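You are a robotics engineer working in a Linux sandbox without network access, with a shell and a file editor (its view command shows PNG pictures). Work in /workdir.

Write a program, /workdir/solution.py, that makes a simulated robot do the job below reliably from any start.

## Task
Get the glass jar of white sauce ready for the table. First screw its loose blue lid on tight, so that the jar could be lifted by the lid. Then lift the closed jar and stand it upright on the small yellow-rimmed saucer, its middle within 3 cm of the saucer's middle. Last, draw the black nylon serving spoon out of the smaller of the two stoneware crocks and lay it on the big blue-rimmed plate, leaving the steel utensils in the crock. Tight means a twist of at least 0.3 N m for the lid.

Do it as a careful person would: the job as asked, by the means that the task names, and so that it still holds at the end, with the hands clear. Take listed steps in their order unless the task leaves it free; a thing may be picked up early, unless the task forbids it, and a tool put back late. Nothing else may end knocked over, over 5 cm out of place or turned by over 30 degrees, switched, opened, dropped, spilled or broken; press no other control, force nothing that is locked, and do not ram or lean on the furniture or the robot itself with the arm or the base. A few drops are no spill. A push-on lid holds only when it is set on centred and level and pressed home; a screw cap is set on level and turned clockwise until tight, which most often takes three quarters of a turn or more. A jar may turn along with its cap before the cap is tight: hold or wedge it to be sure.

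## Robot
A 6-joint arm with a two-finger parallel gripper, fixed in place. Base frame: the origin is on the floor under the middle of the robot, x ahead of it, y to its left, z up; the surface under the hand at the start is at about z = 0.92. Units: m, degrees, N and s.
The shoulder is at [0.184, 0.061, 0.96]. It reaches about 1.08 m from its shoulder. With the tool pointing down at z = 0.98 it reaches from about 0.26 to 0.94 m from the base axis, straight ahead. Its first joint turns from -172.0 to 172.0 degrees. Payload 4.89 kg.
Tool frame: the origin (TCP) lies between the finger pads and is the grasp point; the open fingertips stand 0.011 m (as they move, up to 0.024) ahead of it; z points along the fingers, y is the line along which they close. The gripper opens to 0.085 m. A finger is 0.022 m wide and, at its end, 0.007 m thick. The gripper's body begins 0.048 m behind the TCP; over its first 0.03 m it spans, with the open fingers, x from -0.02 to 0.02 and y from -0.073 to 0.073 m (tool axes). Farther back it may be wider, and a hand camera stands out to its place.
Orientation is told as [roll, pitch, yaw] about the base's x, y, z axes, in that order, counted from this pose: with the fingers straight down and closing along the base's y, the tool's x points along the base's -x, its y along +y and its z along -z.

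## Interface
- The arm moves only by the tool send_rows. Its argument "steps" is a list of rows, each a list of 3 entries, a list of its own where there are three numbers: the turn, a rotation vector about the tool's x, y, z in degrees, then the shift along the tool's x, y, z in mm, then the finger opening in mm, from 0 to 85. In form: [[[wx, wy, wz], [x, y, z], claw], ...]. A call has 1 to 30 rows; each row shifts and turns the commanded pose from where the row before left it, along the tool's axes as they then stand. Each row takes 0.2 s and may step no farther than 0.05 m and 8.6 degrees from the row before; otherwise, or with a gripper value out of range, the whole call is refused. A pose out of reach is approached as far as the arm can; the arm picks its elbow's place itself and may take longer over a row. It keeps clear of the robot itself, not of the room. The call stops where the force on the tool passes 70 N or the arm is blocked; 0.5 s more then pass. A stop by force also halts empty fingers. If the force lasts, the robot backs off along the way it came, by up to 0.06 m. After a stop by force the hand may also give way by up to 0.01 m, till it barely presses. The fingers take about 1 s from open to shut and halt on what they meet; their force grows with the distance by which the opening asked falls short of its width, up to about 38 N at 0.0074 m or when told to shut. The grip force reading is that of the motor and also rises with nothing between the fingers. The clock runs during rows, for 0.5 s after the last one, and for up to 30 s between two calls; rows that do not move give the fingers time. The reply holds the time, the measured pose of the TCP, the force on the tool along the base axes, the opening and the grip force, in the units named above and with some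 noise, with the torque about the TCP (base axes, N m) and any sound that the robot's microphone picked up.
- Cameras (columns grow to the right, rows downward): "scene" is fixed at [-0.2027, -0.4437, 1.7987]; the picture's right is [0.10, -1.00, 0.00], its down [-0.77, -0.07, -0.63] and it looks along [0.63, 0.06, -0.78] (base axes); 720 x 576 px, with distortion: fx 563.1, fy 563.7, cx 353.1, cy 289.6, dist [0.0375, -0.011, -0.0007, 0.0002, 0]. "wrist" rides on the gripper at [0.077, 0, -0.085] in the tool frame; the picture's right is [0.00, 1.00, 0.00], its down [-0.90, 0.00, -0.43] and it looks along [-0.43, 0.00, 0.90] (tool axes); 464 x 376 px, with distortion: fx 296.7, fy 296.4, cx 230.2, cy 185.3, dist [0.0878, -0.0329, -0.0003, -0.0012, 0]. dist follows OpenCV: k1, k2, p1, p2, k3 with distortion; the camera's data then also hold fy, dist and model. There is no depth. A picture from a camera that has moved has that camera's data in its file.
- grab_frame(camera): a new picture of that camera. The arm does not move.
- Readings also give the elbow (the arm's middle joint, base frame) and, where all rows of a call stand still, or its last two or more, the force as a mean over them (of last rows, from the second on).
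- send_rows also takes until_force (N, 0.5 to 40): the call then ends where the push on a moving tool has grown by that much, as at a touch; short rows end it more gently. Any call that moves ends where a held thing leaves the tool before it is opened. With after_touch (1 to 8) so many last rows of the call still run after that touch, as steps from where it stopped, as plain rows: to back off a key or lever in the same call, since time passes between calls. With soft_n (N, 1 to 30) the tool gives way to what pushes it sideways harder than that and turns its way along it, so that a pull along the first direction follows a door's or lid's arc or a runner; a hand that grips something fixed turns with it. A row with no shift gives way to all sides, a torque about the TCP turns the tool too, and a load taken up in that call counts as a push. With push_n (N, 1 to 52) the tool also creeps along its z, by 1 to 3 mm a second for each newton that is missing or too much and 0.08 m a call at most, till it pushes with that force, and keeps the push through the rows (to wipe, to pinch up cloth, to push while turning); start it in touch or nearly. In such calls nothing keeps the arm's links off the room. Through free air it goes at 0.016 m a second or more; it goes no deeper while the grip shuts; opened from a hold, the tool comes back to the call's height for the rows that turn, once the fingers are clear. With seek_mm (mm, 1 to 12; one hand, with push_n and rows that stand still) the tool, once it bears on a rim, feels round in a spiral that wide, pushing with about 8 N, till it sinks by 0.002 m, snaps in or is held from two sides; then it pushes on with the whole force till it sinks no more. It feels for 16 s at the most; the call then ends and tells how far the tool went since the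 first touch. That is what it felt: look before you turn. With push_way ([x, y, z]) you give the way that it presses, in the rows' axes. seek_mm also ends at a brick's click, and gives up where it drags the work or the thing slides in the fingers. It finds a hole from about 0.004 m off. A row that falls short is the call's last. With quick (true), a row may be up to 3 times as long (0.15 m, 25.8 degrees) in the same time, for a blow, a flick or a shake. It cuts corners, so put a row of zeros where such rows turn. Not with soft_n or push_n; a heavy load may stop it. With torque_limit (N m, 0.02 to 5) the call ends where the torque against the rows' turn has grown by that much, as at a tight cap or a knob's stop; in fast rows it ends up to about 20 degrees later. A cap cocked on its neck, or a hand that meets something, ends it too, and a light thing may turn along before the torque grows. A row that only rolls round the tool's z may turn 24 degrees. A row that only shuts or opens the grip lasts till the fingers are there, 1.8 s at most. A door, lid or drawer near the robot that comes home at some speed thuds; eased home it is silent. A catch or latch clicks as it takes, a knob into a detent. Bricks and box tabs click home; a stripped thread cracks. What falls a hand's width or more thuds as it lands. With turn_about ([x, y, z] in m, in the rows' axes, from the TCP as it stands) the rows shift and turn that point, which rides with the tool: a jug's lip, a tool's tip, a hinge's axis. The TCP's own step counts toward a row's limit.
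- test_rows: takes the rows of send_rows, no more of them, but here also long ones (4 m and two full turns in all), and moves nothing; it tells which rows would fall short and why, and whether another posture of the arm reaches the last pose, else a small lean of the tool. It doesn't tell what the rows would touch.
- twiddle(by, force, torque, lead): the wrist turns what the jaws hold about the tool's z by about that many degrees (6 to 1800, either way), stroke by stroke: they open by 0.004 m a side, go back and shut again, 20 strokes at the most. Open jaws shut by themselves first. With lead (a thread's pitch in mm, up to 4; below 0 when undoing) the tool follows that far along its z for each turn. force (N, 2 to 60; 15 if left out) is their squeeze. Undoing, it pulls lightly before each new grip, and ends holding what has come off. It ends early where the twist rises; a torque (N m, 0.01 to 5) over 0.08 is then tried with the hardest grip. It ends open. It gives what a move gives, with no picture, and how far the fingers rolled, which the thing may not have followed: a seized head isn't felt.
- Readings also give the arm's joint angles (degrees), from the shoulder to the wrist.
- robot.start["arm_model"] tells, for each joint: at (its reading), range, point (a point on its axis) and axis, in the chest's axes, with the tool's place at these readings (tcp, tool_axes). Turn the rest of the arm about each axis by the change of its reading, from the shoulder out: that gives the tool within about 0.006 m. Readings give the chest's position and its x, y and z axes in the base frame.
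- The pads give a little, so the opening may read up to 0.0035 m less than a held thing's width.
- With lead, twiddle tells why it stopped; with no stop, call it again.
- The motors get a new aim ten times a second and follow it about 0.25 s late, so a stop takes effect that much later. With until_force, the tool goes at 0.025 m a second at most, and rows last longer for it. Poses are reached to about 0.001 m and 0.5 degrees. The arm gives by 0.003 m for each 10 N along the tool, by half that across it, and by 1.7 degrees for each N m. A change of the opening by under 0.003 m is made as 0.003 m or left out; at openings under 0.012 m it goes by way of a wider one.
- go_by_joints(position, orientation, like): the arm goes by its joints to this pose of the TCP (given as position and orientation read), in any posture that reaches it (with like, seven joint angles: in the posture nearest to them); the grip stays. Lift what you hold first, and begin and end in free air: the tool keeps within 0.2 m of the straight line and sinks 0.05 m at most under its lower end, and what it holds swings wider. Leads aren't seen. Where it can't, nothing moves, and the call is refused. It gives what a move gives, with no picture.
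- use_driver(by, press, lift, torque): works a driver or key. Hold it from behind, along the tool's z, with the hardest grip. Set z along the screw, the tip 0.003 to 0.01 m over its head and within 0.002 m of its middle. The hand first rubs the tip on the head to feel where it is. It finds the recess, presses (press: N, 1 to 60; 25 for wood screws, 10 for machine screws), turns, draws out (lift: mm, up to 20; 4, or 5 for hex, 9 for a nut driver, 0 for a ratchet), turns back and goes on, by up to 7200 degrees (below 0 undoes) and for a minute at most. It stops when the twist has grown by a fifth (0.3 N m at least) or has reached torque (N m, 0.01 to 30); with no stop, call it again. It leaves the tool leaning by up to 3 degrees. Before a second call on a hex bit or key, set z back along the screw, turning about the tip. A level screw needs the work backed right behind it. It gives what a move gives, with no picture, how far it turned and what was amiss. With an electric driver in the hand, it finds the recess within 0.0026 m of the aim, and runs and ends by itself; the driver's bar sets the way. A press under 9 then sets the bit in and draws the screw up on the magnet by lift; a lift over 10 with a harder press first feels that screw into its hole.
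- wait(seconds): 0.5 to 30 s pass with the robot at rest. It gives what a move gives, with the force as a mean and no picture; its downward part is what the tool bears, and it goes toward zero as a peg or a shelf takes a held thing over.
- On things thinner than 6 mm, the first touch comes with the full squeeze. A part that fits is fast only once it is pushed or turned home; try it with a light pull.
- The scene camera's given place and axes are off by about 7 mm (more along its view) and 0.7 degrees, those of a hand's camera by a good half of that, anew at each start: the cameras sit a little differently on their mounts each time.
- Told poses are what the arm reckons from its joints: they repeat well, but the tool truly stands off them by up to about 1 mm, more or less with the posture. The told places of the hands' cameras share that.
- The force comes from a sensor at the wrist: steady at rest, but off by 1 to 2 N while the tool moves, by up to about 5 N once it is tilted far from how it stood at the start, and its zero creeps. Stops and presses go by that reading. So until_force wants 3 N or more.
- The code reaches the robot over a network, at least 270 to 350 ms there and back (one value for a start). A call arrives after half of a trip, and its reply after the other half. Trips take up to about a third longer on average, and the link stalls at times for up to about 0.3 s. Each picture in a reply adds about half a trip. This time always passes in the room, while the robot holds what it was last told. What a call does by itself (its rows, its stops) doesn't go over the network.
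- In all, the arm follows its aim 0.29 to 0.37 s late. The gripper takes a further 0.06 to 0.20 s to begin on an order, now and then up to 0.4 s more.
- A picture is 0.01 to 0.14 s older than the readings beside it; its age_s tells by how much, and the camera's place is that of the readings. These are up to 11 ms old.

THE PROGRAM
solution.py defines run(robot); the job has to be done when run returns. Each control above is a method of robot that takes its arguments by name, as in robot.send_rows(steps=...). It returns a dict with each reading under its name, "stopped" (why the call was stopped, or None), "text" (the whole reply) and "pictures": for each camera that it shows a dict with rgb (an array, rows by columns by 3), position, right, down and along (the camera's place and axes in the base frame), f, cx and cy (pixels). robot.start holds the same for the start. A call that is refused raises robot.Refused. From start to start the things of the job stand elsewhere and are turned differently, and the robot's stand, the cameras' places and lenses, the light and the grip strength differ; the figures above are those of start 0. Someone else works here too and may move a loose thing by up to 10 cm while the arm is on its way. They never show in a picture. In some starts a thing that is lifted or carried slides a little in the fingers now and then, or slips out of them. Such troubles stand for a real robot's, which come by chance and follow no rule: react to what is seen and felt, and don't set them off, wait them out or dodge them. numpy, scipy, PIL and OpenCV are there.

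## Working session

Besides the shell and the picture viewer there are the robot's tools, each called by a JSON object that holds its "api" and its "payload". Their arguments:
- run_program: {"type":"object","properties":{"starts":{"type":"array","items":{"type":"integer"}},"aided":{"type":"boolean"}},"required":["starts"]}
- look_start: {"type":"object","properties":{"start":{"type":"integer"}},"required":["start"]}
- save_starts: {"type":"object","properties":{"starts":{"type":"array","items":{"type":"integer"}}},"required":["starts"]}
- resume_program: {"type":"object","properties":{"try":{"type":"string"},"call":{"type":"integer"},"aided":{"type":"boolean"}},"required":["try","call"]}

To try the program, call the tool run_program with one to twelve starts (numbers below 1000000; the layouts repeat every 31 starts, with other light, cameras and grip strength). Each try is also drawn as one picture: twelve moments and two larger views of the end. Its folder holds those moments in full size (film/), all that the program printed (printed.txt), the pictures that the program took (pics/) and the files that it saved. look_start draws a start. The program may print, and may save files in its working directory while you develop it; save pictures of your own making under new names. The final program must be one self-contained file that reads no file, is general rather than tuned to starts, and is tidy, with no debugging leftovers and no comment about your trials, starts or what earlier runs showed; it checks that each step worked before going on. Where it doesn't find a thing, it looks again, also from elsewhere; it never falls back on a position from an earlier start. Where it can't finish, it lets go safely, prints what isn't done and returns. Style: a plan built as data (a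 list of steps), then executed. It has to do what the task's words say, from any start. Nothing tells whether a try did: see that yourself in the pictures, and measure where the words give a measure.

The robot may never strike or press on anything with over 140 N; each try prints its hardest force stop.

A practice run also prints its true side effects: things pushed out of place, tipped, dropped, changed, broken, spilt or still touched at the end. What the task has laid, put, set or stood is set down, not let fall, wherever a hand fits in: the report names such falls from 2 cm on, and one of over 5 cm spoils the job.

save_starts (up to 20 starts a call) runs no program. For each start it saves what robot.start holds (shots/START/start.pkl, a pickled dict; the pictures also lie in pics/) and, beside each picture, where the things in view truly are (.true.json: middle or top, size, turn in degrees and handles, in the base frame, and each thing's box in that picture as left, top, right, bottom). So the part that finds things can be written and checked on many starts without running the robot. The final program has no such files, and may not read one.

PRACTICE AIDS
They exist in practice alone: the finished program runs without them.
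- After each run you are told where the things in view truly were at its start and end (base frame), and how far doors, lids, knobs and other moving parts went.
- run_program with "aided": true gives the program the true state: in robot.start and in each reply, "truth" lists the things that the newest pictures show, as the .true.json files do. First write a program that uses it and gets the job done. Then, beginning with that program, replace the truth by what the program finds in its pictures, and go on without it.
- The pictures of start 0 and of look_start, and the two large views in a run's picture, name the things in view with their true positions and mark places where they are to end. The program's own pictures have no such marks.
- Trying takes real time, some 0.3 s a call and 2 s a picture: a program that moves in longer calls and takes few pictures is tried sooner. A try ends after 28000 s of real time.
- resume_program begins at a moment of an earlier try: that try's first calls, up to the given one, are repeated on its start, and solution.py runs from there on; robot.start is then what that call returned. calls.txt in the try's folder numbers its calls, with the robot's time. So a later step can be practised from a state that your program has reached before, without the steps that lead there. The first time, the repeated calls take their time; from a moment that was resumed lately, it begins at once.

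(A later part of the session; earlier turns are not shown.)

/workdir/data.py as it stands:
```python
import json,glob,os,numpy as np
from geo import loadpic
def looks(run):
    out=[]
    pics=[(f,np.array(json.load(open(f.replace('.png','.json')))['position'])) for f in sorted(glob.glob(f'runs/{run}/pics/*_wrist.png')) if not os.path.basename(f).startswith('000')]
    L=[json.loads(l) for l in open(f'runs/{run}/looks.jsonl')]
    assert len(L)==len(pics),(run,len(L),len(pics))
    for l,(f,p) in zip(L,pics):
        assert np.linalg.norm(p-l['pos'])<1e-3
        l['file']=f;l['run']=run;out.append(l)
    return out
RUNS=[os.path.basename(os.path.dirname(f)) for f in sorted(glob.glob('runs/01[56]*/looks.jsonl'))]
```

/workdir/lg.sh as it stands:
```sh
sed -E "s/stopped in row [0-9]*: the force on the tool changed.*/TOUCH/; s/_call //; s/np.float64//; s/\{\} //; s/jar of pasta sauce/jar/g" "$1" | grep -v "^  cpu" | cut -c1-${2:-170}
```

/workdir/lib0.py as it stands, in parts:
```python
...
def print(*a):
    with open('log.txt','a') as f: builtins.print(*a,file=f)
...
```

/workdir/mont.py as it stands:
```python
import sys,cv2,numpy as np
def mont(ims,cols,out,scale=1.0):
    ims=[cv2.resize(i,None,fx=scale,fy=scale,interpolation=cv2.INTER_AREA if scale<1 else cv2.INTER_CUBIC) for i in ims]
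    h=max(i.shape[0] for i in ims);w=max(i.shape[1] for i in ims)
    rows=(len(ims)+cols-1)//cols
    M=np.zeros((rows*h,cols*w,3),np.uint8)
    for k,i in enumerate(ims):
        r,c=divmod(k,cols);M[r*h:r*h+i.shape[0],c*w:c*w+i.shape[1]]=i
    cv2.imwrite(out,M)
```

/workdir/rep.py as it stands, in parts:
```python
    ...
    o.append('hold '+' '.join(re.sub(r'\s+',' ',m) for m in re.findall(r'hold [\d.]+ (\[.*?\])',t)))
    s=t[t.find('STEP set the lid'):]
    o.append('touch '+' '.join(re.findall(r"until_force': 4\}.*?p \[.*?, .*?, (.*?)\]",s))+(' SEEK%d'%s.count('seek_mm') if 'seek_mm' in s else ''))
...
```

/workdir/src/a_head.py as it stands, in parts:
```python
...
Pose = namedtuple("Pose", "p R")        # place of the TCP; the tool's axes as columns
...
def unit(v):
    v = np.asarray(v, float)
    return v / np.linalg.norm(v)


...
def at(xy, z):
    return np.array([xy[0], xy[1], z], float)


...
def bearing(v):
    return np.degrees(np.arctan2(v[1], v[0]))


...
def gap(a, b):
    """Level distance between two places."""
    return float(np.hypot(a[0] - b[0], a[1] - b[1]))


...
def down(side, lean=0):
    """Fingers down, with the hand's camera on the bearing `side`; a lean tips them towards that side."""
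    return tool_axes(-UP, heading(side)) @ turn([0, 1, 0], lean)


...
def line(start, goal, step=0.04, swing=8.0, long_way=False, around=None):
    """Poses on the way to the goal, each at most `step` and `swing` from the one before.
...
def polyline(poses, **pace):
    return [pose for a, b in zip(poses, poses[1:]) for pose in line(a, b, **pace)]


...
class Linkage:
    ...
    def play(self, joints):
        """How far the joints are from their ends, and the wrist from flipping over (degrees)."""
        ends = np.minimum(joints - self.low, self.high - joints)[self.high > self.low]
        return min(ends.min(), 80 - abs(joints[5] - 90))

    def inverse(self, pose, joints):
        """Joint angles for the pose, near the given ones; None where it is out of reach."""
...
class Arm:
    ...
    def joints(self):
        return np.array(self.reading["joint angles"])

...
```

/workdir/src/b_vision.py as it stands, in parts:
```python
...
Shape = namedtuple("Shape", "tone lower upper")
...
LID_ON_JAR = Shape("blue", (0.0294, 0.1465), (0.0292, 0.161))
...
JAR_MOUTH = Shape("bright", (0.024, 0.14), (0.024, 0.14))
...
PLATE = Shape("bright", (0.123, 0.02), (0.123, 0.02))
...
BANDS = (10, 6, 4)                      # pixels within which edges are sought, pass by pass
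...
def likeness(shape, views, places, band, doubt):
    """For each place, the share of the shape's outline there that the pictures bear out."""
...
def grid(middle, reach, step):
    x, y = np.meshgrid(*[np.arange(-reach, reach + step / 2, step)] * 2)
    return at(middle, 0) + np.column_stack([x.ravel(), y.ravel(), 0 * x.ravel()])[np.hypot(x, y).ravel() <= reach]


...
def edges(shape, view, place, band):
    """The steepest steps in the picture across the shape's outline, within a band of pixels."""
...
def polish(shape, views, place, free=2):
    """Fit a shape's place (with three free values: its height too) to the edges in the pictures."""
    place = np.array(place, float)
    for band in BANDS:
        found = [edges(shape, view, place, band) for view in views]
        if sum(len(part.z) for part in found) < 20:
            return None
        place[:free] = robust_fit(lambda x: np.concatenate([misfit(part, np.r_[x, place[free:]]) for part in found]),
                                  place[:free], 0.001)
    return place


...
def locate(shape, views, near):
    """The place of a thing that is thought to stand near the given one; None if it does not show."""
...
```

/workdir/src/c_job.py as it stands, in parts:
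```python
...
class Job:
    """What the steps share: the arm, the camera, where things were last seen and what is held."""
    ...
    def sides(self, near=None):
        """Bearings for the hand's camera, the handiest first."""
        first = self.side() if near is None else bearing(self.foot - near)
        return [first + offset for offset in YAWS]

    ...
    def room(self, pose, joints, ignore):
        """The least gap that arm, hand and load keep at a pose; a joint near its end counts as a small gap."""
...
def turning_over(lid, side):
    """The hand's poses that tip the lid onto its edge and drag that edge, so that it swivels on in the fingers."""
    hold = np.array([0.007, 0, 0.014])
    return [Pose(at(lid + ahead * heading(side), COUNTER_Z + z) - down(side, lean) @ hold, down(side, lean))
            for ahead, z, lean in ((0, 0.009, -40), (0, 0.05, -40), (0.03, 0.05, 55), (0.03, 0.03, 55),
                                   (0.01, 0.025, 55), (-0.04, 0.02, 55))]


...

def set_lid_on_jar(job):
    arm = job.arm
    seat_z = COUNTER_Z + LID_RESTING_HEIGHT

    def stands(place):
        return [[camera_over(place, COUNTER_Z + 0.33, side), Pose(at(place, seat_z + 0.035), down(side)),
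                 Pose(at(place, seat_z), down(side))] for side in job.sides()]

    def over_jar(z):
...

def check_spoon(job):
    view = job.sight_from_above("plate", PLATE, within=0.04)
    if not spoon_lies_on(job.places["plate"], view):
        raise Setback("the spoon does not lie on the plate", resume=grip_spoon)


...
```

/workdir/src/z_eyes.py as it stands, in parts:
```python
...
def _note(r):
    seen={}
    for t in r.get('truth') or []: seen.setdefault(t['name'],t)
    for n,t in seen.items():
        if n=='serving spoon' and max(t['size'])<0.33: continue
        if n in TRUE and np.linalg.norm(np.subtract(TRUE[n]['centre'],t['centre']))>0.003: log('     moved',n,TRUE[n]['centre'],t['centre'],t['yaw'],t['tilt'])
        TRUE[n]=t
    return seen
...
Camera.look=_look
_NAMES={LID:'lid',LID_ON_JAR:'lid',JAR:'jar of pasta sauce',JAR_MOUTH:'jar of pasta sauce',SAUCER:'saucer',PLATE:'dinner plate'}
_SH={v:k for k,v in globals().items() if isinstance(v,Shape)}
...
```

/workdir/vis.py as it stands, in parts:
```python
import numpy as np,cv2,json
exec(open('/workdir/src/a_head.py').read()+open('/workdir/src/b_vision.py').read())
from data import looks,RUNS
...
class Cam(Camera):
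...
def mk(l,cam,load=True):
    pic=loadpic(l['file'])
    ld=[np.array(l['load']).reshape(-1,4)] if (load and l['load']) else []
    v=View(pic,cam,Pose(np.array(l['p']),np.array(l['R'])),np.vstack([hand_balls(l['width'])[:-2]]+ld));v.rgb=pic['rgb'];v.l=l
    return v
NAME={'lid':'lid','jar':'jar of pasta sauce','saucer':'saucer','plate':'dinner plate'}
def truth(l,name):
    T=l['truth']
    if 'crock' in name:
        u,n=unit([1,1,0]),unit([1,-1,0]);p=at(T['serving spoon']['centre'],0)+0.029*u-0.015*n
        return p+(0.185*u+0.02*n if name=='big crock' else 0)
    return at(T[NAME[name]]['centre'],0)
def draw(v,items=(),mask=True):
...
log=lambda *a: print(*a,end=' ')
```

```bash
cd /workdir && cat > t9.py <<'E'
from vis import *
import re,glob,os
rows=[]
for run in sorted(os.path.basename(d) for d in glob.glob('runs/02[12]_*')):
    try: L=looks(run)
    except Exception as e: print(run,e);continue
    t=open(f'runs/{run}/log.txt').read();s=t[t.find('STEP set the lid'):]
    touch=re.findall(r"until_force': 4\}.*?p \[(.*?)\]",s)
    jm=re.findall(r"locate JAR_MOUTH [\d.]+ \[(.*?)\]",s)
    C=[l for l in L if l['stack'][0]=='confirm' and l['stack'][1]=='set_lid_on_jar']
    for l,tc in zip(C,touch):
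        R=np.array(l['R']);p=np.array(l['p']);T=l['truth']
        tc=np.array(eval(tc))
        lid=np.array(T['lid']['centre']);jar=np.array(T['jar of pasta sauce']['centre'])
        off=lid+(tc-p)-jar;off[2]=0
        o=R.T@off*1000
        print(run,'true off (tool)',o[:2].round(1),'touch z',tc[2],'move',(1000*R.T@(tc-p))[:2].round(1),'tilt',T['lid']['tilt'], 'side %.0f'%bearing(R[:,0]))
        rows.append(o[:2])
print(np.mean(rows,0),np.std(rows,0))
E
python3 t9.py
```

```text
021_start0 true off (tool) [ 1.  -0.8] touch z 1.0911 move [ 0.3 -0.2] tilt 0 side 46
021_start1 true off (tool) [1.8 0. ] touch z 1.0905 move [0.3 0.1] tilt 0 side 129
021_start5 true off (tool) [-0.  -0.2] touch z 1.0907 move [-0.  -0.2] tilt 0 side 54
022_start31 true off (tool) [0.7 0.8] touch z 1.0981 move [-0.6  0.3] tilt 0 side 65
022_start33 true off (tool) [0.8 0.4] touch z 1.0986 move [-0.2  0.3] tilt 0 side 102
022_start34 true off (tool) [0.1 1.2] touch z 1.091 move [0.6 0.3] tilt 0 side 115
022_start35 true off (tool) [-0.3 -1.1] touch z 1.0979 move [-0.2 -0.1] tilt 0 side 80
022_start35 true off (tool) [-0.9  0.5] touch z 1.0992 move [0.1 0.3] tilt 4 side 79
022_start36 true off (tool) [1.3 0.1] touch z 1.0904 move [-0.  -0.1] tilt 0 side 53
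022_start37 true off (tool) [ 1.8 -0.2] touch z 1.0979 move [-0.6 -0.3] tilt 0 side 121
022_start38 true off (tool) [ 1.4 -0.4] touch z 1.0912 move [ 0.  -0.4] tilt 0 side 138
022_start39 true off (tool) [ 1.1 -0.8] touch z 1.0982 move [-0.2 -0.6] tilt 0 side 122
022_start40 true off (tool) [-0.1  0.2] touch z 1.0903 move [-0.2  0. ] tilt 0 side 124
022_start41 true off (tool) [0.4 1.2] touch z 1.0907 move [-0.5  0.2] tilt 0 side 95
022_start42 true off (tool) [ 0.1 -0.4] touch z 1.0907 move [ 0.  -0.3] tilt 0 side 117
[0.60987422 0.02351542] [0.7728784  0.67588343]
```

```bash
cd /workdir && python3 - <<'E'
import re,glob,numpy as np,pickle
for d in sorted(glob.glob('runs/02[12]_*')):
    L=open(d+'/log.txt').read().split('\n');o=[]
    for i,l in enumerate(L):
        if 'locate LID_ON_JAR' in l:
            k=max(j for j in range(i) if L[j].startswith('  look'))
            ap=[x for x in L[:k] if 'approach option' in x][-1].split()[2]
            o.append(('C' if 'confirm' in L[k] else 'S'+ap)+' '+l.split()[2]+re.sub(r'\s+',' ',l[l.find('err')+3:]))
    print(d[5:],' | '.join(o))
s=pickle.load(open('shots/0/start.pkl','rb'));print(s['arm_model']['range'])
E
```

```text
021_start0 S0 0.80 [-0.2 -1.3] | C 0.81 [ 0.3 -0.3] | S0 0.80 [-1.1 -1.5] | C 0.81 [-0.8 -1.6] | S0 0.80 [-0.8 -0.5] | C 0.81 [-0.4 -0.2] | S9 0.80 [ 0. -1.2]
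021_start1 S0 0.80 [0. 0.3] | C 0.81 [0.7 0.3] | S0 0.80 [0.6 1.2] | C 0.81 [-0.4 0.7] | S0 0.80 [0.2 1.2] | C 0.81 [-0.2 1.8] | S0 0.80 [-0.6 1.4]
021_start5 S0 0.80 [ 0.6 -0.2] | C 0.81 [1.5 1.4] | S0 0.80 [ 0.3 -0.4] | C 0.81 [0.6 1.2] | S7 0.80 [-0.4 -0.3] | C 0.81 [-0.3 0.7] | S5 0.80 [ 0.5 -0.7]
022_start31 S38 0.56 [-0.2 -3.7] | C 0.81 [ 1.5 -0.6] | S0 0.80 [ 0.4 -0.6] | S0 0.80 [ 0.4 -0.5] | S0 0.80 [ 0.3 -0.5] | S0 0.80 [ 0.3 -0.5]
022_start32 
022_start33 S0 0.80 [ 0.8 -0.9] | C 0.81 [ 1.6 -0.4] | S0 0.80 [-0.2 -0.2] | C 0.81 [1.2 0.4] | S0 0.80 [-0.3 -1.8] | C 0.81 [ 0.8 -0.6] | S8 0.80 [-0. -0.1]
022_start34 S0 0.80 [ 0.3 -1.1] | C 0.81 [ 0.6 -1.6] | S0 0.80 [-0.3 -1.3] | C 0.81 [ 0.2 -1.2] | S0 0.80 [ 0.1 -1.4] | C 0.80 [ 0. -0.8] | S0 0.80 [-0.1 -0.3]
022_start35 S0 0.80 [-0.4 -1.2] | C 0.81 [ 0.3 -0.5] | S0 0.80 [-0.7 0.1] | C 0.81 [-0.3 0.1] | S0 0.80 [-1.6 -0.4] | C 0.81 [-0.7 0.1] | S11 0.80 [-1.8 -0.3]
022_start36 S0 0.80 [-1.1 -0.9] | C 0.81 [-0.3 0.1] | S0 0.80 [-1.1 0.2] | C 0.81 [-1.5 0.2] | S9 0.80 [-1.3 -0.1] | C 0.81 [-1.3 0.3] | S4 0.80 [-1.6 -0.3]
022_start37 S0 0.80 [-0.3 -0.3] | C 0.81 [ 0.5 -0.4] | S0 0.80 [-0.5 1.4] | C 0.81 [-0.4 0.8] | S0 0.80 [-0.1 0.1] | C 0.81 [-0.2 1. ] | S0 0.80 [-0. -1.1]
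022_start38 S0 0.80 [ 1.3 -1.4] | C 0.81 [ 1.9 -1.4] | S0 0.80 [ 1.3 -0.2] | C 0.81 [ 1.8 -0.7] | S0 0.80 [-0.2 -0.5] | C 0.81 [ 0.8 -0.3] | S9 0.80 [ 1.2 -0.6]
022_start39 S0 0.80 [0.1 1.3] | C 0.81 [0.5 0.8] | S0 0.80 [-1.1 1.1] | C 0.81 [-0.9 1.4] | S0 0.80 [-0.5 0.9] | C 0.81 [-1. 1.2] | S0 0.80 [-0.8 0.1]
022_start40 S0 0.80 [1.7 0.4] | C 0.81 [2.3 0.4] | S0 0.80 [0.4 1. ] | C 0.81 [0.3 1.1] | S0 0.80 [1.3 1.1] | C 0.81 [1. 1.7] | S0 0.80 [2. 1.4] | C 0.81 [1.2 1.6] | S0 0.80 [1.4 0.1]
022_start41 S0 0.80 [-1.3 -0.9] | C 0.81 [ 0.3 -1.4] | S0 0.80 [-1.4 1.2] | C 0.81 [-1.1 0.6] | S0 0.80 [-1.4 0. ] | C 0.81 [-1.3 0.9] | S0 0.80 [0.2 0.3] | C 0.81 [-1. 0.7] | S5 0.80 [-0.9 -1.7]
022_start42 S0 0.80 [-1. 0.2] | C 0.81 [-0.8 -0.3] | S0 0.80 [-1. -0.9] | C 0.81 [-1.8 -0.2] | S0 0.80 [-0.5 -0.7] | C 0.81 [-1.2 -0.5] | S18 0.67 [-0.3 -3.9]
[[-170.0, 170.0], [-95.0, 112.0], [0.0, 0.0], [2.0, 164.0], [-66.0, 273.0], [-170.0, 170.0], [-175.0, 175.0]]
```

```bash
cd /workdir && ./lg.sh runs/022_start32/log.txt 170 | sed -n '/STEP pick up the lid/,$p' | head -70; cat runs/022_start32/calls.txt | head -70 | cut -c1-100
```

```text
STEP pick up the lid
    7 t 53.0 p [0.3829, -0.4045, 1.1624] F [-0.5, 0.7, -0.3] Tz 0.0 w 0.0851 0.0 j7 -13.5
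    approach option 0 of 54 cpu 0.0
  look ['sight', 'sight_from_above', 'pick_up_lid']
      locate LID 0.80 [ 0.3452 -0.3565] err [-5.8 -0.5]
    17 t 58.4 p [0.3841, -0.3326, 1.1745] F [-0.1, -0.7, 0.8] Tz -0.01 w 0.0851 0.1 j7 -119.1
    approach option 0 of 18 cpu 0.0
  look ['pick_up_lid', 'g', 'run']
    30 t 66.4 p [0.2991, -0.3932, 1.1309] F [0.8, -0.6, 0.4] Tz 0.04 w 0.0851 0.1 j7 79.9
    1 t 67.7 p [0.2991, -0.393, 1.1309] F [0.3, -0.7, 0.2] Tz 0.06 w 0.0851 0.1 j7 79.8
    approach option 0 of 18 cpu 0.1
  look ['pick_up_lid', 'g', 'run']
    21 t 73.9 p [0.3443, -0.3564, 0.9692] F [0.0, -0.2, 0.2] Tz 0.0 w 0.0851 0.0 j7 -17.1
    approach option 0 of 18 cpu 0.0
  look ['pick_up_lid', 'g', 'run']
      locate LID 0.80 [ 0.3459 -0.3564] err [-5.1 -0.4]
      locate LID 0.80 [ 0.3524 -0.3633] err [ 1.4 -7.3]
      locate LID 0.80 [ 0.3529 -0.3538] err [1.9 2.2]
      locate LID 0.81 [ 0.3473 -0.3551] err [-3.7  0.9]
      mount [  0.2   3.3 -10.4] [-0.38  0.55  0.31] err [-0.6 -0.6]
      crocks [0.66 0.67] {'crock': [0.691, -0.665], 'big crock': [0.838, -0.549]}
    1 t 77.9 p [0.3443, -0.3564, 0.9695] F [-0.1, -0.1, 0.3] Tz 0.01 w 0.0764 0.0 j7 -17.1
    1 t 79.2 p [0.3497, -0.3563, 0.9593] F [-0.2, -0.2, -0.1] Tz 0.0 w 0.0764 0.1 j7 -16.5
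    {'until_force': 5} 7 t 81.6 p [0.3498, -0.356, 0.9396] F [0.0, 0.0, -0.2] Tz 0.01 w 0.0764 0.1 j7 -16.5
    1 t 83.9 p [0.3498, -0.356, 0.9399] F [-0.1, 0.1, -0.1] Tz 0.01 w 0.0604 21.1 j7 -16.5
    13 t 86.5 p [0.3496, -0.3562, 1.0586] F [0.2, 0.3, -0.4] Tz -0.03 w 0.0192 0.6 j7 -16.5 stopped in row 9: the held thing left the tool; the commanded pose is now the 
SETBACK Setback('the held thing slipped out of the fingers')
    1 t 87.8 p [0.3492, -0.3561, 1.0585] F [0.0, -0.5, -0.4] Tz -0.03 w 0.0 16.5 j7 -16.6
    1 t 90.0 p [0.3492, -0.3561, 1.0586] F [-0.3, 0.1, -0.9] Tz -0.03 w 0.0851 0.1 j7 -16.6
    5 t 92.0 p [0.3493, -0.3564, 1.1297] F [-0.3, -0.1, -0.5] Tz -0.04 w 0.0851 0.0 j7 -16.6
STEP have the lid lie top up
    4 t 94.3 p [0.3888, -0.4036, 1.1626] F [0.0, 0.1, -0.1] Tz -0.02 w 0.0851 0.0 j7 -13.0
    approach option 0 of 54 cpu 0.0
  look ['sight', 'sight_from_above', 'lid_lies_open']
      locate LID 0.81 [ 0.2852 -0.4498] err [-65.8 -93.8]
    5 t 97.3 p [0.3233, -0.4974, 1.163] F [0.1, 0.5, 0.0] Tz 0.0 w 0.0851 0.0 j7 -22.4
    approach option 0 of 54 cpu 0.0
  look ['sight', 'sight_from_above', 'lid_lies_open']
      locate LID 0.80 [ 0.2873 -0.4482] err [-63.7 -92.2]
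    1 t 100.2 p [0.3235, -0.4973, 1.1631] F [-0.1, 0.7, -0.3] Tz -0.01 w 0.004 0.1 j7 -22.4
    7 t 103.0 p [0.2875, -0.4481, 0.9734] F [0.1, -0.3, 0.0] Tz 0.01 w 0.004 0.1 j7 -15.4
    approach option 0 of 18 cpu 0.0
    {'until_force': 3} 12 t 106.4 p [0.2877, -0.4484, 0.9513] F [-0.4, -0.3, 0.2] Tz 0.0 w 0.004 0.1 j7 -15.4
    1 t 107.7 p [0.2877, -0.4483, 0.9783] F [-0.2, 0.2, -0.2] Tz -0.03 w 0.004 0.1 j7 -15.4
    1 t 110.2 p [0.2877, -0.4484, 0.9784] F [0.3, 0.3, -0.5] Tz -0.02 w 0.0851 0.0 j7 -15.4
  look ['confirm', 'lid_lies_open', 'turn_lid_top_up']
      locate LID 0.79 [ 0.2876 -0.4498] err [-63.4 -93.8]
SETBACK Setback('there is no clear way for the arm')
    1 t 112.8 p [0.2877, -0.4484, 0.9784] F [-0.1, 0.0, -0.6] Tz -0.03 w 0.0851 0.0 j7 -15.4
    11 t 116.0 p [0.2875, -0.4483, 1.1302] F [-0.3, 0.3, -0.3] Tz -0.02 w 0.0851 0.1 j7 -15.4
STEP have the lid lie top up
    4 t 118.2 p [0.3151, -0.5029, 1.1636] F [-0.5, 0.7, -0.2] Tz -0.02 w 0.0851 0.0 j7 -12.5
    approach option 0 of 54 cpu 0.0
  look ['sight', 'sight_from_above', 'lid_lies_open']
      locate LID 0.80 [ 0.2871 -0.4493] err [-63.9 -93.3]
    1 t 121.1 p [0.3151, -0.5028, 1.1636] F [-0.6, 0.1, -0.6] Tz -0.03 w 0.0036 0.1 j7 -12.5
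    7 t 123.9 p [0.287, -0.4492, 0.9736] F [0.1, -0.9, 0.4] Tz 0.01 w 0.0036 0.0 j7 -15.6
    approach option 0 of 18 cpu 0.0
    {'until_force': 3} 12 t 127.3 p [0.2872, -0.4495, 0.9515] F [0.1, 0.5, 0.4] Tz 0.02 w 0.0036 0.0 j7 -15.5
    1 t 128.6 p [0.287, -0.4492, 0.9785] F [0.4, -0.1, -0.7] Tz -0.02 w 0.0036 0.1 j7 -15.5
    1 t 131.1 p [0.287, -0.4493, 0.9785] F [0.3, -0.2, -0.8] Tz -0.02 w 0.0851 0.0 j7 -15.5
  look ['confirm', 'lid_lies_open', 'turn_lid_top_up']
      locate LID 0.77 [ 0.2878 -0.4503] err [-63.2 -94.3]
SETBACK Setback('there is no clear way for the arm')
    1 t 133.7 p [0.287, -0.4493, 0.9785] F [0.1, 0.2, -0.6] Tz -0.02 w 0.0851 0.0 j7 -15.5
    11 t 137.0 p [0.2871, -0.4487, 1.1306] F [-0.1, -0.1, -0.2] Tz -0.03 w 0.0851 0.0 j7 -15.5
STEP have the lid lie top up
    4 t 139.2 p [0.315, -0.5039, 1.1637] F [-0.2, 0.7, 0.0] Tz 0.0 w 0.0851 0.1 j7 -12.5
    approach option 0 of 54 cpu 0.0
  look ['sight', 'sight_from_above', 'lid_lies_open']
1 1.1 s send_rows
2 1.5 s test_rows
3 6.3 s send_rows
4 6.7 s grab_frame
5 7.3 s test_rows
6 9.7 s send_rows
7 10.1 s grab_frame
8 10.7 s test_rows
9 11.0 s test_rows
10 11.4 s test_rows
11 11.8 s test_rows
12 12.1 s test_rows
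13 12.5 s test_rows
14 12.8 s test_rows
15 13.2 s test_rows
16 13.6 s test_rows
17 14.0 s test_rows
18 14.3 s test_rows
19 14.7 s test_rows
20 15.1 s test_rows
21 15.5 s test_rows
22 15.9 s test_rows
23 16.3 s test_rows
24 16.7 s test_rows
25 19.9 s send_rows
26 20.3 s grab_frame
27 20.9 s test_rows
28 21.3 s test_rows
29 21.6 s test_rows
30 22.0 s test_rows
31 22.6 s test_rows
32 25.3 s send_rows
33 25.6 s grab_frame
34 26.2 s test_rows
35 28.9 s send_rows
36 29.2 s grab_frame
37 33.9 s test_rows
38 36.7 s send_rows
39 37.1 s grab_frame
40 39.8 s send_rows
41 40.2 s test_rows
42 42.8 s send_rows
43 45.9 s send_rows
44 47.1 s send_rows
45 49.6 s send_rows
46 49.9 s grab_frame
47 50.5 s test_rows
48 53.0 s send_rows
49 53.3 s grab_frame
50 54.0 s test_rows
51 58.4 s send_rows
52 58.8 s grab_frame
53 59.4 s test_rows
54 66.4 s send_rows
55 67.7 s send_rows
56 68.0 s grab_frame
57 68.6 s test_rows
58 73.9 s send_rows
59 74.2 s grab_frame
60 77.9 s send_rows
61 79.2 s send_rows
62 81.6 s send_rows
63 83.9 s send_rows
64 86.5 s send_rows
65 87.8 s send_rows
66 90.0 s send_rows
67 92.0 s send_rows
68 92.4 s test_rows
69 94.3 s send_rows
70 94.6 s grab_frame
```

```bash
cd /workdir && grep -E "crocks|find_thing" runs/022_start32/log.txt | head; cat > off.py <<'E'
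import pickle,numpy as np,json,glob,cv2
exec(''.join(open(f'/workdir/src/{n}.py').read() for n in ('a_head','b_vision','c_job')))
class Fake:
    class Refused(Exception): pass
    def __init__(s,n): s.start=pickle.load(open(f'shots/{n}/start.pkl','rb'));s.start['truth']=[]
    def test_rows(s,steps): return {}
def setup(n):
    job=Job(Fake(n));T={}
    for f in glob.glob(f'shots/{n}/pics/*.true.json'):
        for t in json.load(open(f))['things']: T.setdefault(t['name'],t)
    u,nn=unit([1,1,0]),unit([1,-1,0]);c=at(T['serving spoon']['centre'],0)+0.029*u-0.015*nn
    job.places={'crock':c,'big crock':c+0.185*u+0.02*nn}
    for k,v in dict(plate='dinner plate',saucer='saucer',jar='jar of pasta sauce',lid='lid').items():
        if v in T: job.places[k]=at(T[v]['centre'],0)
    return job
def put(job,pose,q=None):
    q=job.arm.linkage.inverse(pose,np.array([-55,-5,0,80,75,90,0.]) if q is None else q)
    job.arm.aim=pose;job.arm.reading=dict(job.arm.reading);job.arm.reading['joint angles']=list(q)
E
cat > t10.py <<'E'
from off import *
job=setup(1);print({k:v.round(3) for k,v in job.places.items()})
lid=at((0.287,-0.449),0);put(job,Pose(at(lid,0.978),down(bearing(job.foot-lid))))
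for side in job.sides():
    plan=turning_over(lid,side);q=job.arm.joints;o=[]
    for pose in line(job.arm.aim,plan[1]): 
        q=q if q is None else job.arm.linkage.inverse(pose,q)
    for pose in polyline(plan):
        q=q if q is None else job.arm.linkage.inverse(pose,q)
        if q is None: break
        o.append((job.room(pose,q,()),job.arm.linkage.play(q),q))
    print(round(side),len(o),len(polyline(plan)),[round(min(x[k] for x in o),3) for k in (0,1)] if o else '',o[0][2].round() if o else '',o[-1][2].round() if o else '')
E
python3 t10.py; python3 - <<'E'
import sys;sys.path.insert(0,'/workdir')
from off import *
for n in range(20):
    try:
        j=setup(n);print(n,{k:v[:2].round(2).tolist() for k,v in j.places.items() if k!='big crock'})
    except Exception as e: print(n,repr(e))
E
```

```text
      crocks [0.66 0.62] {'crock': [0.678, -0.66], 'big crock': [0.821, -0.546]}
      find_thing PLATE 0.77 [ 0.6563 -0.2074] err [-12.7   0.6]
      find_thing SAUCER 0.88 [ 0.2269 -0.5339] err [-4.1  5.1]
      find_thing JAR 0.94 [ 0.4779 -0.442 ] err [-9.1  3. ]
      find_thing LID 0.84 [ 0.3453 -0.3553] err [-5.7  0.7]
      crocks [0.66 0.67] {'crock': [0.691, -0.665], 'big crock': [0.838, -0.549]}
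{'crock': array([ 0.695, -0.665,  0.   ]), 'big crock': array([ 0.84 , -0.548,  0.   ]), 'plate': array([ 0.669, -0.208,  0.   ]), 'saucer': array([ 0.231, -0.539,  0.   ]), 'jar': array([ 0.487, -0.445,  0.   ]), 'lid': array([ 0.351, -0.356,  0.   ])}
117 18 18 [np.float64(-0.013), np.float64(22.295)] [-86.  -3.   0. 142. 177.  75. -18.] [-73.  46.   0.  58.  49.  98.  -6.]
97 18 18 [np.float64(-0.013), np.float64(24.387)] [-76.  -0.   0. 140. 179.  94.   5.] [-80.  45.   0.  60.  50.  88.   2.]
137 18 18 [np.float64(-0.013), np.float64(24.102)] [-94.  -4.   0. 140. 164.  60. -43.] [-67.  44.   0.  61.  53. 109. -14.]
77 18 18 [np.float64(-0.013), np.float64(29.524)] [-68.   3.   0. 134. 172. 112.  28.] [-87.  40.   0.  69.  55.  77.   9.]
157 18 18 [np.float64(-0.026), np.float64(30.041)] [-98.  -3.   0. 134. 143.  52. -71.] [-61.  39.   0.  71.  61. 120. -24.]
57 18 18 [np.float64(-0.01), np.float64(36.865)] [-63.   6.   0. 127. 156. 124.  54.] [-94.  33.   0.  81.  62.  66.  18.]
177 18 18 [np.float64(-0.064), np.float64(36.234)] [-99.   1.   0. 125. 121.  50. -97.] [-55.  32.   0.  84.  75. 130. -37.]
37 18 18 [np.float64(-0.013), np.float64(40.382)] [-60.  10.   0. 118. 134. 130.  81.] [-101.   24.    0.   95.   73.   56.   28.]
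197 18 18 [np.float64(-0.029), np.float64(27.675)] [ -97.    7.    0.  114.  102.   54. -120.] [-51.  24.   0. 100.  96. 140. -55.]
17 18 18 [np.float64(-0.013), np.float64(32.801)] [-61.  14.   0. 107. 111. 129. 106.] [-107.   15.    0.  111.   87.   47.   41.]
217 18 18 [np.float64(-0.0), np.float64(24.984)] [ -94.   13.    0.  103.   88.   61. -138.] [-49.  17.   0. 117. 129. 145. -84.]
-3 18 18 [np.float64(-0.013), np.float64(25.959)] [-63.  19.   0.  97.  93. 124. 127.] [-111.    4.    0.  128.  108.   39.   60.]
237 18 18 [np.float64(0.015), np.float64(22.111)] [ -89.   19.    0.   94.   78.   69. -153.] [ -51.   15.    0.  132.  171.  141. -119.]
-23 18 18 [np.float64(-0.013), np.float64(19.884)] [-66.  24.   0.  88.  80. 116. 145.] [-114.   -4.    0.  144.  140.   35.   89.]
257 18 18 [np.float64(0.001), np.float64(9.366)] [ -85.   24.    0.   86.   72.   78. -166.] [ -58.   14.    0.  144.  203.  126. -150.]
-43 18 18 [np.float64(-0.009), np.float64(7.961)] [-70.  27.   0.  83.  73. 107. 159.] [-110.   -2.    0.  156.  183.   41.  127.]
277 0 18   
297 18 18 [np.float64(-0.008), np.float64(3.994)] [-75.  28.   0.  80.  69.  97. 171.] [-96.   6.   0. 159. 215.  64. 160.]
0 {'crock': [0.62, -0.66], 'plate': [0.47, -0.22], 'saucer': [0.29, -0.75], 'jar': [0.45, -0.56]}
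1 {'crock': [0.69, -0.66], 'plate': [0.67, -0.21], 'saucer': [0.23, -0.54], 'jar': [0.49, -0.44], 'lid': [0.35, -0.36]}
2 {'crock': [0.66, -0.63], 'plate': [0.51, -0.23], 'saucer': [0.16, -0.76], 'jar': [0.4, -0.54], 'lid': [0.16, -0.48]}
3 {'crock': [0.62, -0.59], 'plate': [0.52, -0.2], 'saucer': [0.13, -0.67], 'jar': [0.33, -0.47], 'lid': [0.22, -0.34]}
4 {'crock': [0.69, -0.66], 'plate': [0.51, -0.4], 'saucer': [0.26, -0.78], 'jar': [0.37, -0.63]}
5 {'crock': [0.69, -0.66], 'plate': [0.59, -0.27], 'saucer': [0.24, -0.68], 'jar': [0.48, -0.6], 'lid': [0.26, -0.45]}
6 {'crock': [0.69, -0.59], 'plate': [0.54, -0.14], 'saucer': [0.18, -0.52], 'jar': [0.45, -0.37]}
7 {'crock': [0.66, -0.56], 'plate': [0.64, -0.09], 'saucer': [0.39, -0.62], 'jar': [0.42, -0.44], 'lid': [0.32, -0.24]}
8 {'crock': [0.62, -0.59], 'plate': [0.58, -0.16], 'saucer': [0.05, -0.56], 'jar': [0.32, -0.49], 'lid': [0.26, -0.31]}
9 {'crock': [0.66, -0.63], 'plate': [0.61, -0.2], 'saucer': [0.1, -0.53], 'jar': [0.51, -0.39], 'lid': [0.29, -0.34]}
10 {'crock': [0.73, -0.63], 'plate': [0.53, -0.37], 'saucer': [0.24, -0.7], 'jar': [0.44, -0.57], 'lid': [0.28, -0.47]}
11 {'crock': [0.69, -0.59], 'plate': [0.57, -0.18], 'saucer': [0.37, -0.72], 'jar': [0.49, -0.45], 'lid': [0.26, -0.38]}
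12 {'crock': [0.66, -0.63], 'plate': [0.54, -0.26], 'saucer': [0.18, -0.7], 'jar': [0.29, -0.38], 'lid': [0.24, -0.5]}
13 {'crock': [0.69, -0.59], 'plate': [0.63, -0.26], 'saucer': [0.31, -0.62], 'jar': [0.46, -0.54], 'lid': [0.26, -0.37]}
14 {'crock': [0.66, -0.63], 'plate': [0.52, -0.28], 'saucer': [0.06, -0.63], 'jar': [0.38, -0.59], 'lid': [0.12, -0.52]}
15 {'crock': [0.59, -0.63], 'plate': [0.53, -0.2], 'saucer': [0.09, -0.61], 'jar': [0.44, -0.39], 'lid': [0.21, -0.35]}
16 {'crock': [0.66, -0.63], 'plate': [0.59, -0.21], 'saucer': [0.23, -0.68], 'jar': [0.48, -0.53], 'lid': [0.28, -0.36]}
17 {'crock': [0.62, -0.59], 'plate': [0.58, -0.15], 'saucer': [0.24, -0.72], 'jar': [0.27, -0.46], 'lid': [0.27, -0.3]}
18 {'crock': [0.69, -0.59], 'plate': [0.47, -0.22], 'saucer': [0.24, -0.67], 'jar': [0.36, -0.54], 'lid': [0.27, -0.46]}
19 {'crock': [0.62, -0.59], 'plate': [0.44, -0.18], 'saucer': [0.24, -0.63], 'jar': [0.31, -0.4], 'lid': [0.26, -0.3]}
```

```bash
cd /workdir && ./lg.sh runs/022_start40/log.txt 150 | sed -n '/STEP lay the spoon/,$p' | grep -vE "^    [0-9]+ t " | head -50; grep -h "locate PLATE" runs/02[12]*/log.txt | cut -c1-90 | head -70
```

```text
STEP lay the spoon on the plate
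    approach option 1 of 36 cpu 0.1
     moved serving spoon [0.649, -0.661, 1.077] [0.581, -0.172, 1.083] -26.0 116
     moved slotted turner [0.635, -0.611, 1.073] [0.778, -0.547, 1.092] -149.0 59
  look ['sight', 'lay_spoon_on_plate', 'g']
      locate PLATE 0.64 None 
    approach option 1 of 36 cpu 0.1
     moved serving spoon [0.581, -0.172, 1.083] [0.559, -0.259, 1.083] -26.0 116
  look ['sight', 'lay_spoon_on_plate', 'g']
      locate PLATE 0.52 None 
    approach option 0 of 36 cpu 0.0
     moved serving spoon [0.559, -0.259, 1.083] [0.599, -0.101, 1.085] -16.0 66
  look ['sight', 'lay_spoon_on_plate', 'g']
      locate PLATE 0.51 None 
    approach option 0 of 36 cpu 0.0
     moved serving spoon [0.599, -0.101, 1.085] [0.489, -0.166, 1.085] -16.0 66
  look ['sight', 'lay_spoon_on_plate', 'g']
      locate PLATE 0.56 None 
    approach option 9 of 36 cpu 1.3
     moved serving spoon [0.489, -0.166, 1.085] [0.662, -0.219, 1.084] 14.0 116
  look ['sight', 'lay_spoon_on_plate', 'g']
      locate PLATE 0.38 None 
SETBACK Setback('the plate is not where it was')
STEP lay the spoon on the plate
    approach option 0 of 9 cpu 0.0
     moved serving spoon [0.662, -0.219, 1.084] [0.333, -0.15, 1.264] -32.0 89
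  look ['survey', 'where', 'lay_spoon_on_plate']
    approach option 0 of 9 cpu 0.0
     moved serving spoon [0.333, -0.15, 1.264] [0.231, -0.26, 1.264] -60.0 89
  look ['survey', 'where', 'lay_spoon_on_plate']
    test_rows says no
    test_rows says no
    test_rows says no
    test_rows says no
    test_rows says no
    test_rows says no
    test_rows says no
    test_rows says no
    test_rows says no
    test_rows says no
    test_rows says no
    test_rows says no
    test_rows says no
    test_rows says no
    test_rows says no
    test_rows says no
    approach option 3 of 9 cpu 0.5
     moved serving spoon [0.231, -0.26, 1.264] [0.292, -0.367, 1.264] -128.0 89
  look ['survey', 'where', 'lay_spoon_on_plate']
    test_rows says no
      locate PLATE 0.62 [ 0.4687 -0.2203] err [-2.3  0.7]
      locate PLATE 0.71 [ 0.4713 -0.2235] err [ 0.3 -2.5]
      locate PLATE 0.61 [ 0.6688 -0.2069] err [-0.2  1.1]
      locate PLATE 0.70 [ 0.671  -0.2068] err [2.  1.2]
      locate PLATE 0.65 [ 0.5926 -0.2675] err [1.6 2.5]
      locate PLATE 0.63 [ 0.5953 -0.2681] err [4.3 1.9]
      locate PLATE 0.71 [ 0.5891 -0.2705] err [-1.9 -0.5]
      locate PLATE 0.65 [ 0.5074 -0.232 ] err [-0.6  1. ]
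      locate PLATE 0.70 [ 0.5095 -0.2322] err [1.5 0.8]
      locate PLATE 0.62 [ 0.52   -0.1973] err [2.  1.7]
      locate PLATE 0.72 [ 0.5149 -0.1982] err [-4.1  0.8]
      locate PLATE 0.63 [ 0.504  -0.3971] err [-2.  -0.1]
      locate PLATE 0.72 [ 0.5042 -0.3983] err [-1.8 -1.3]
      locate PLATE 0.63 [ 0.592  -0.2677] err [1.  2.3]
      locate PLATE 0.73 [ 0.5899 -0.2726] err [-1.1 -2.6]
      locate PLATE 0.60 [ 0.5429 -0.1359] err [-1.1  1.1]
      locate PLATE 0.75 [ 0.5447 -0.1385] err [ 0.7 -1.5]
      locate PLATE 0.64 [ 0.6459 -0.094 ] err [ 2.9 -2. ]
      locate PLATE 0.69 [ 0.646  -0.0895] err [3.  2.5]
      locate PLATE 0.62 [ 0.5764 -0.1578] err [0.4 2.2]
      locate PLATE 0.74 [ 0.5772 -0.1579] err [1.2 2.1]
      locate PLATE 0.64 None 
      locate PLATE 0.52 None 
      locate PLATE 0.51 None 
      locate PLATE 0.56 None 
      locate PLATE 0.38 None 
      locate PLATE 0.64 None 
      locate PLATE 0.47 None 
      locate PLATE 0.43 None 
      locate PLATE 0.50 None 
      locate PLATE 0.58 None 
      locate PLATE 0.62 [ 0.6134 -0.1926] err [3.4 4.4]
      locate PLATE 0.75 [ 0.6123 -0.192 ] err [2.3 5. ]
      locate PLATE 0.63 [ 0.5288 -0.3677] err [-0.2  3.3]
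      locate PLATE 0.70 [ 0.5299 -0.3696] err [0.9 1.4]
      locate PLATE 0.61 [ 0.5725 -0.183 ] err [-0.5  2. ]
      locate PLATE 0.70 [ 0.5743 -0.1868] err [ 1.3 -1.8]
```

```bash
cd /workdir && cat mont.py; cat > t11.py <<'E'
from vis import *
ims=[]
for run in ('022_start40','022_start37'):
  L=[l for l in looks(run) if 'lay_spoon_on_plate' in l['stack'] or 'check_spoon' in l['stack'] or (l['stack'][0]=='sight' and l['stack'][1]=='sight_from_above' and l['stack'][2]=='check_spoon')]
  for l in L[:4]+L[4:][-2:]:
    cam=Cam();cam.mount=np.array(l['mount']);v=mk(l,cam);p=truth(l,'plate')
    print(run,l['stack'][1],[len(edges(PLATE,v,p,b).z) for b in BANDS])
    ims.append(draw(v,[(PLATE,p)]))
while len(ims)%3: ims.append(0*ims[0])
cv2.imwrite('v/a.png',np.vstack([np.hstack(ims[i:i+3]) for i in range(0,len(ims),3)]))
E
python3 t11.py
```

```text
import sys,cv2,numpy as np
def mont(ims,cols,out,scale=1.0):
    ims=[cv2.resize(i,None,fx=scale,fy=scale,interpolation=cv2.INTER_AREA if scale<1 else cv2.INTER_CUBIC) for i in ims]
    h=max(i.shape[0] for i in ims);w=max(i.shape[1] for i in ims)
    rows=(len(ims)+cols-1)//cols
    M=np.zeros((rows*h,cols*w,3),np.uint8)
    for k,i in enumerate(ims):
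        r,c=divmod(k,cols);M[r*h:r*h+i.shape[0],c*w:c*w+i.shape[1]]=i
    cv2.imwrite(out,M)
022_start40 lay_spoon_on_plate [49, 48, 42]
022_start40 lay_spoon_on_plate [17, 19, 8]
022_start40 lay_spoon_on_plate [22, 22, 18]
022_start40 lay_spoon_on_plate [27, 34, 27]
022_start40 lay_spoon_on_plate [47, 40, 44]
022_start40 sight_from_above [86, 83, 52]
022_start37 lay_spoon_on_plate [45, 45, 30]
022_start37 sight_from_above [86, 87, 87]
```

View /workdir/v/a.png

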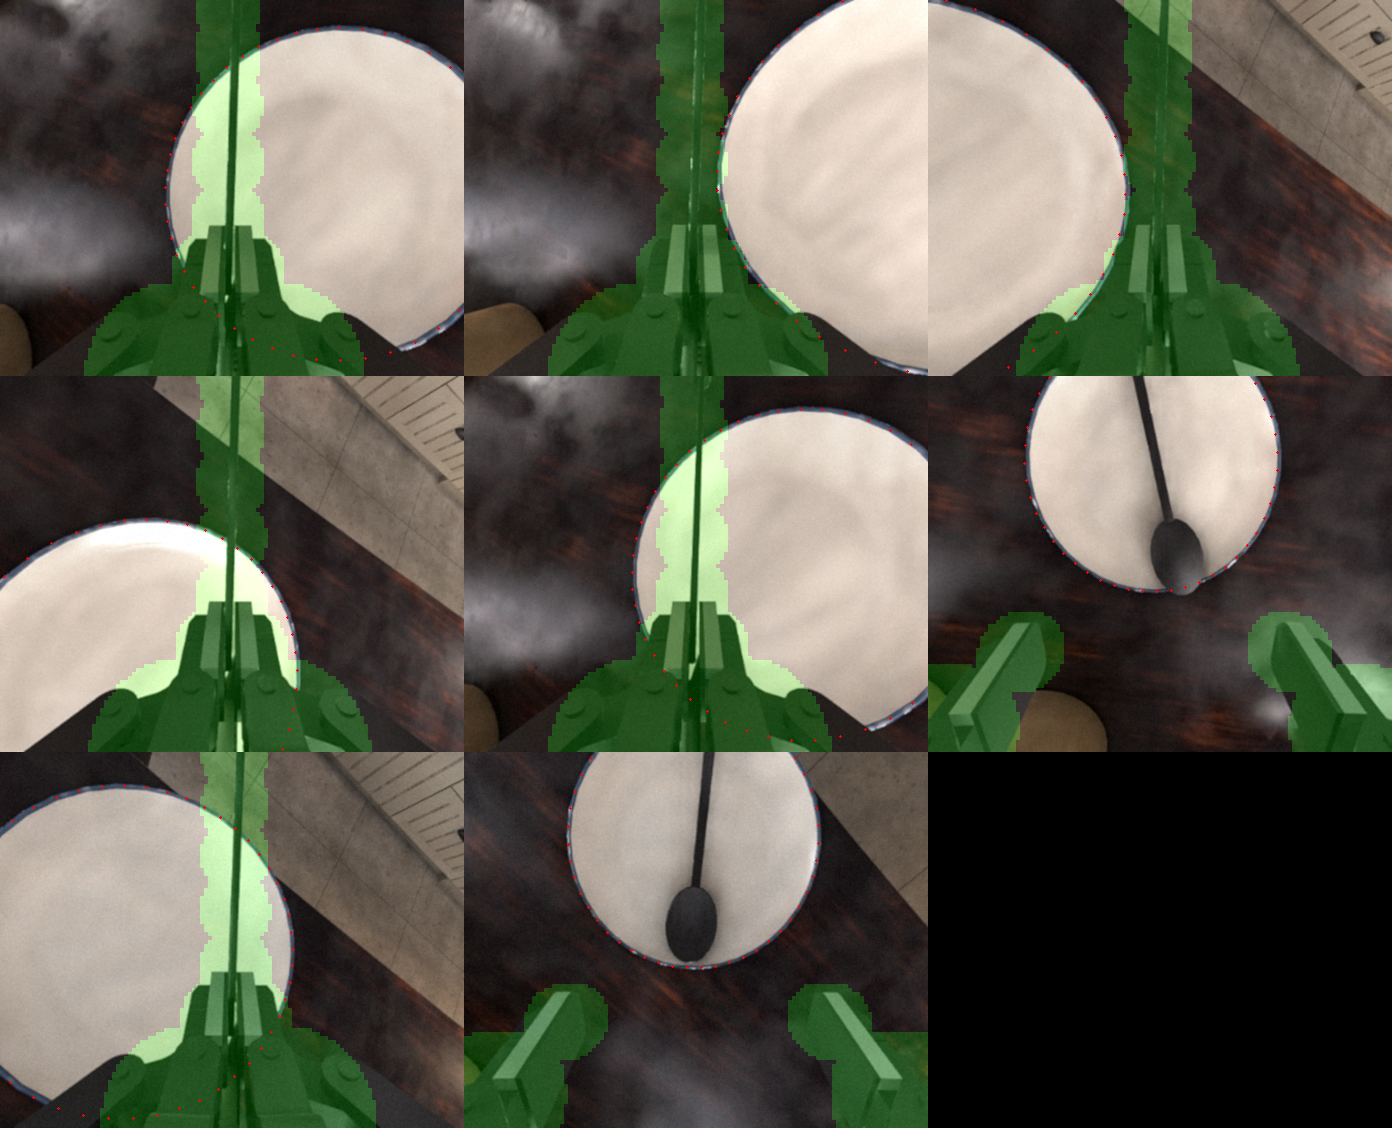

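```bash
cd /workdir && python3 - <<'E'
import re
s=open('src/b_vision.py').read()
s=s.replace('''    place = np.array(place, float)
    for band in BANDS:
        found = [edges(shape, view, place, band) for view in views]
        if sum(len(part.z) for part in found) < 20:
            return None
''','''    place = np.array(place, float)
    for band in BANDS:
        found = [edges(shape, view, place, band) for view in views]
        if sum(len(part.z) for part in found) < 20:
            return None if band == BANDS[0] else place
''')
open('src/b_vision.py','w').write(s)
E
cat > t12.py <<'E'
from vis import *
import glob,os
V={'held':[],'above':[]}
for run in sorted(os.path.basename(d) for d in glob.glob('runs/02[12]_*')):
  L=looks(run)
  for k,sel in (('held',lambda l:l['stack'][1]=='lay_spoon_on_plate'),('above',lambda l:'check_spoon' in l['stack'])):
    for l in [l for l in L if sel(l)][:1]:
      cam=Cam();cam.mount=np.array(l['mount']);V[k].append((mk(l,cam),truth(l,'plate')))
for r in (0.119,0.120,0.121,0.122,0.123):
  S=Shape('bright',(r,0.02),(r,0.02))
  for k in V:
    sc=[likeness(S,[v],grid(p,0.02,0.004),0.006,8).max() for v,p in V[k]]
    e=[locate(S,[v],p) for v,p in V[k]];e=[np.nan if a is None else 1000*gap(a,p) for a,(v,p) in zip(e,V[k])]
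    n=[len(edges(S,v,p,4).z) for v,p in V[k]]
    print(r,k,'score %.2f %.2f'%(min(sc),np.mean(sc)),'err %.1f %.1f'%(np.mean(e),np.max(e)),min(n))
E
python3 t12.py
```

```text
0.119 held score 0.59 0.62 err 4.0 5.5 43
0.119 above score 0.66 0.69 err 3.3 6.4 72
0.12 held score 0.60 0.62 err 3.3 5.5 46
0.12 above score 0.69 0.71 err 1.7 4.6 68
0.121 held score 0.60 0.63 err 3.5 5.1 38
0.121 above score 0.70 0.71 err 1.5 3.6 67
0.122 held score 0.60 0.63 err 2.4 4.0 33
0.122 above score 0.70 0.72 err 2.8 4.2 67
0.123 held score 0.60 0.63 err 2.3 3.5 30
0.123 above score 0.70 0.72 err 2.8 5.5 52
```

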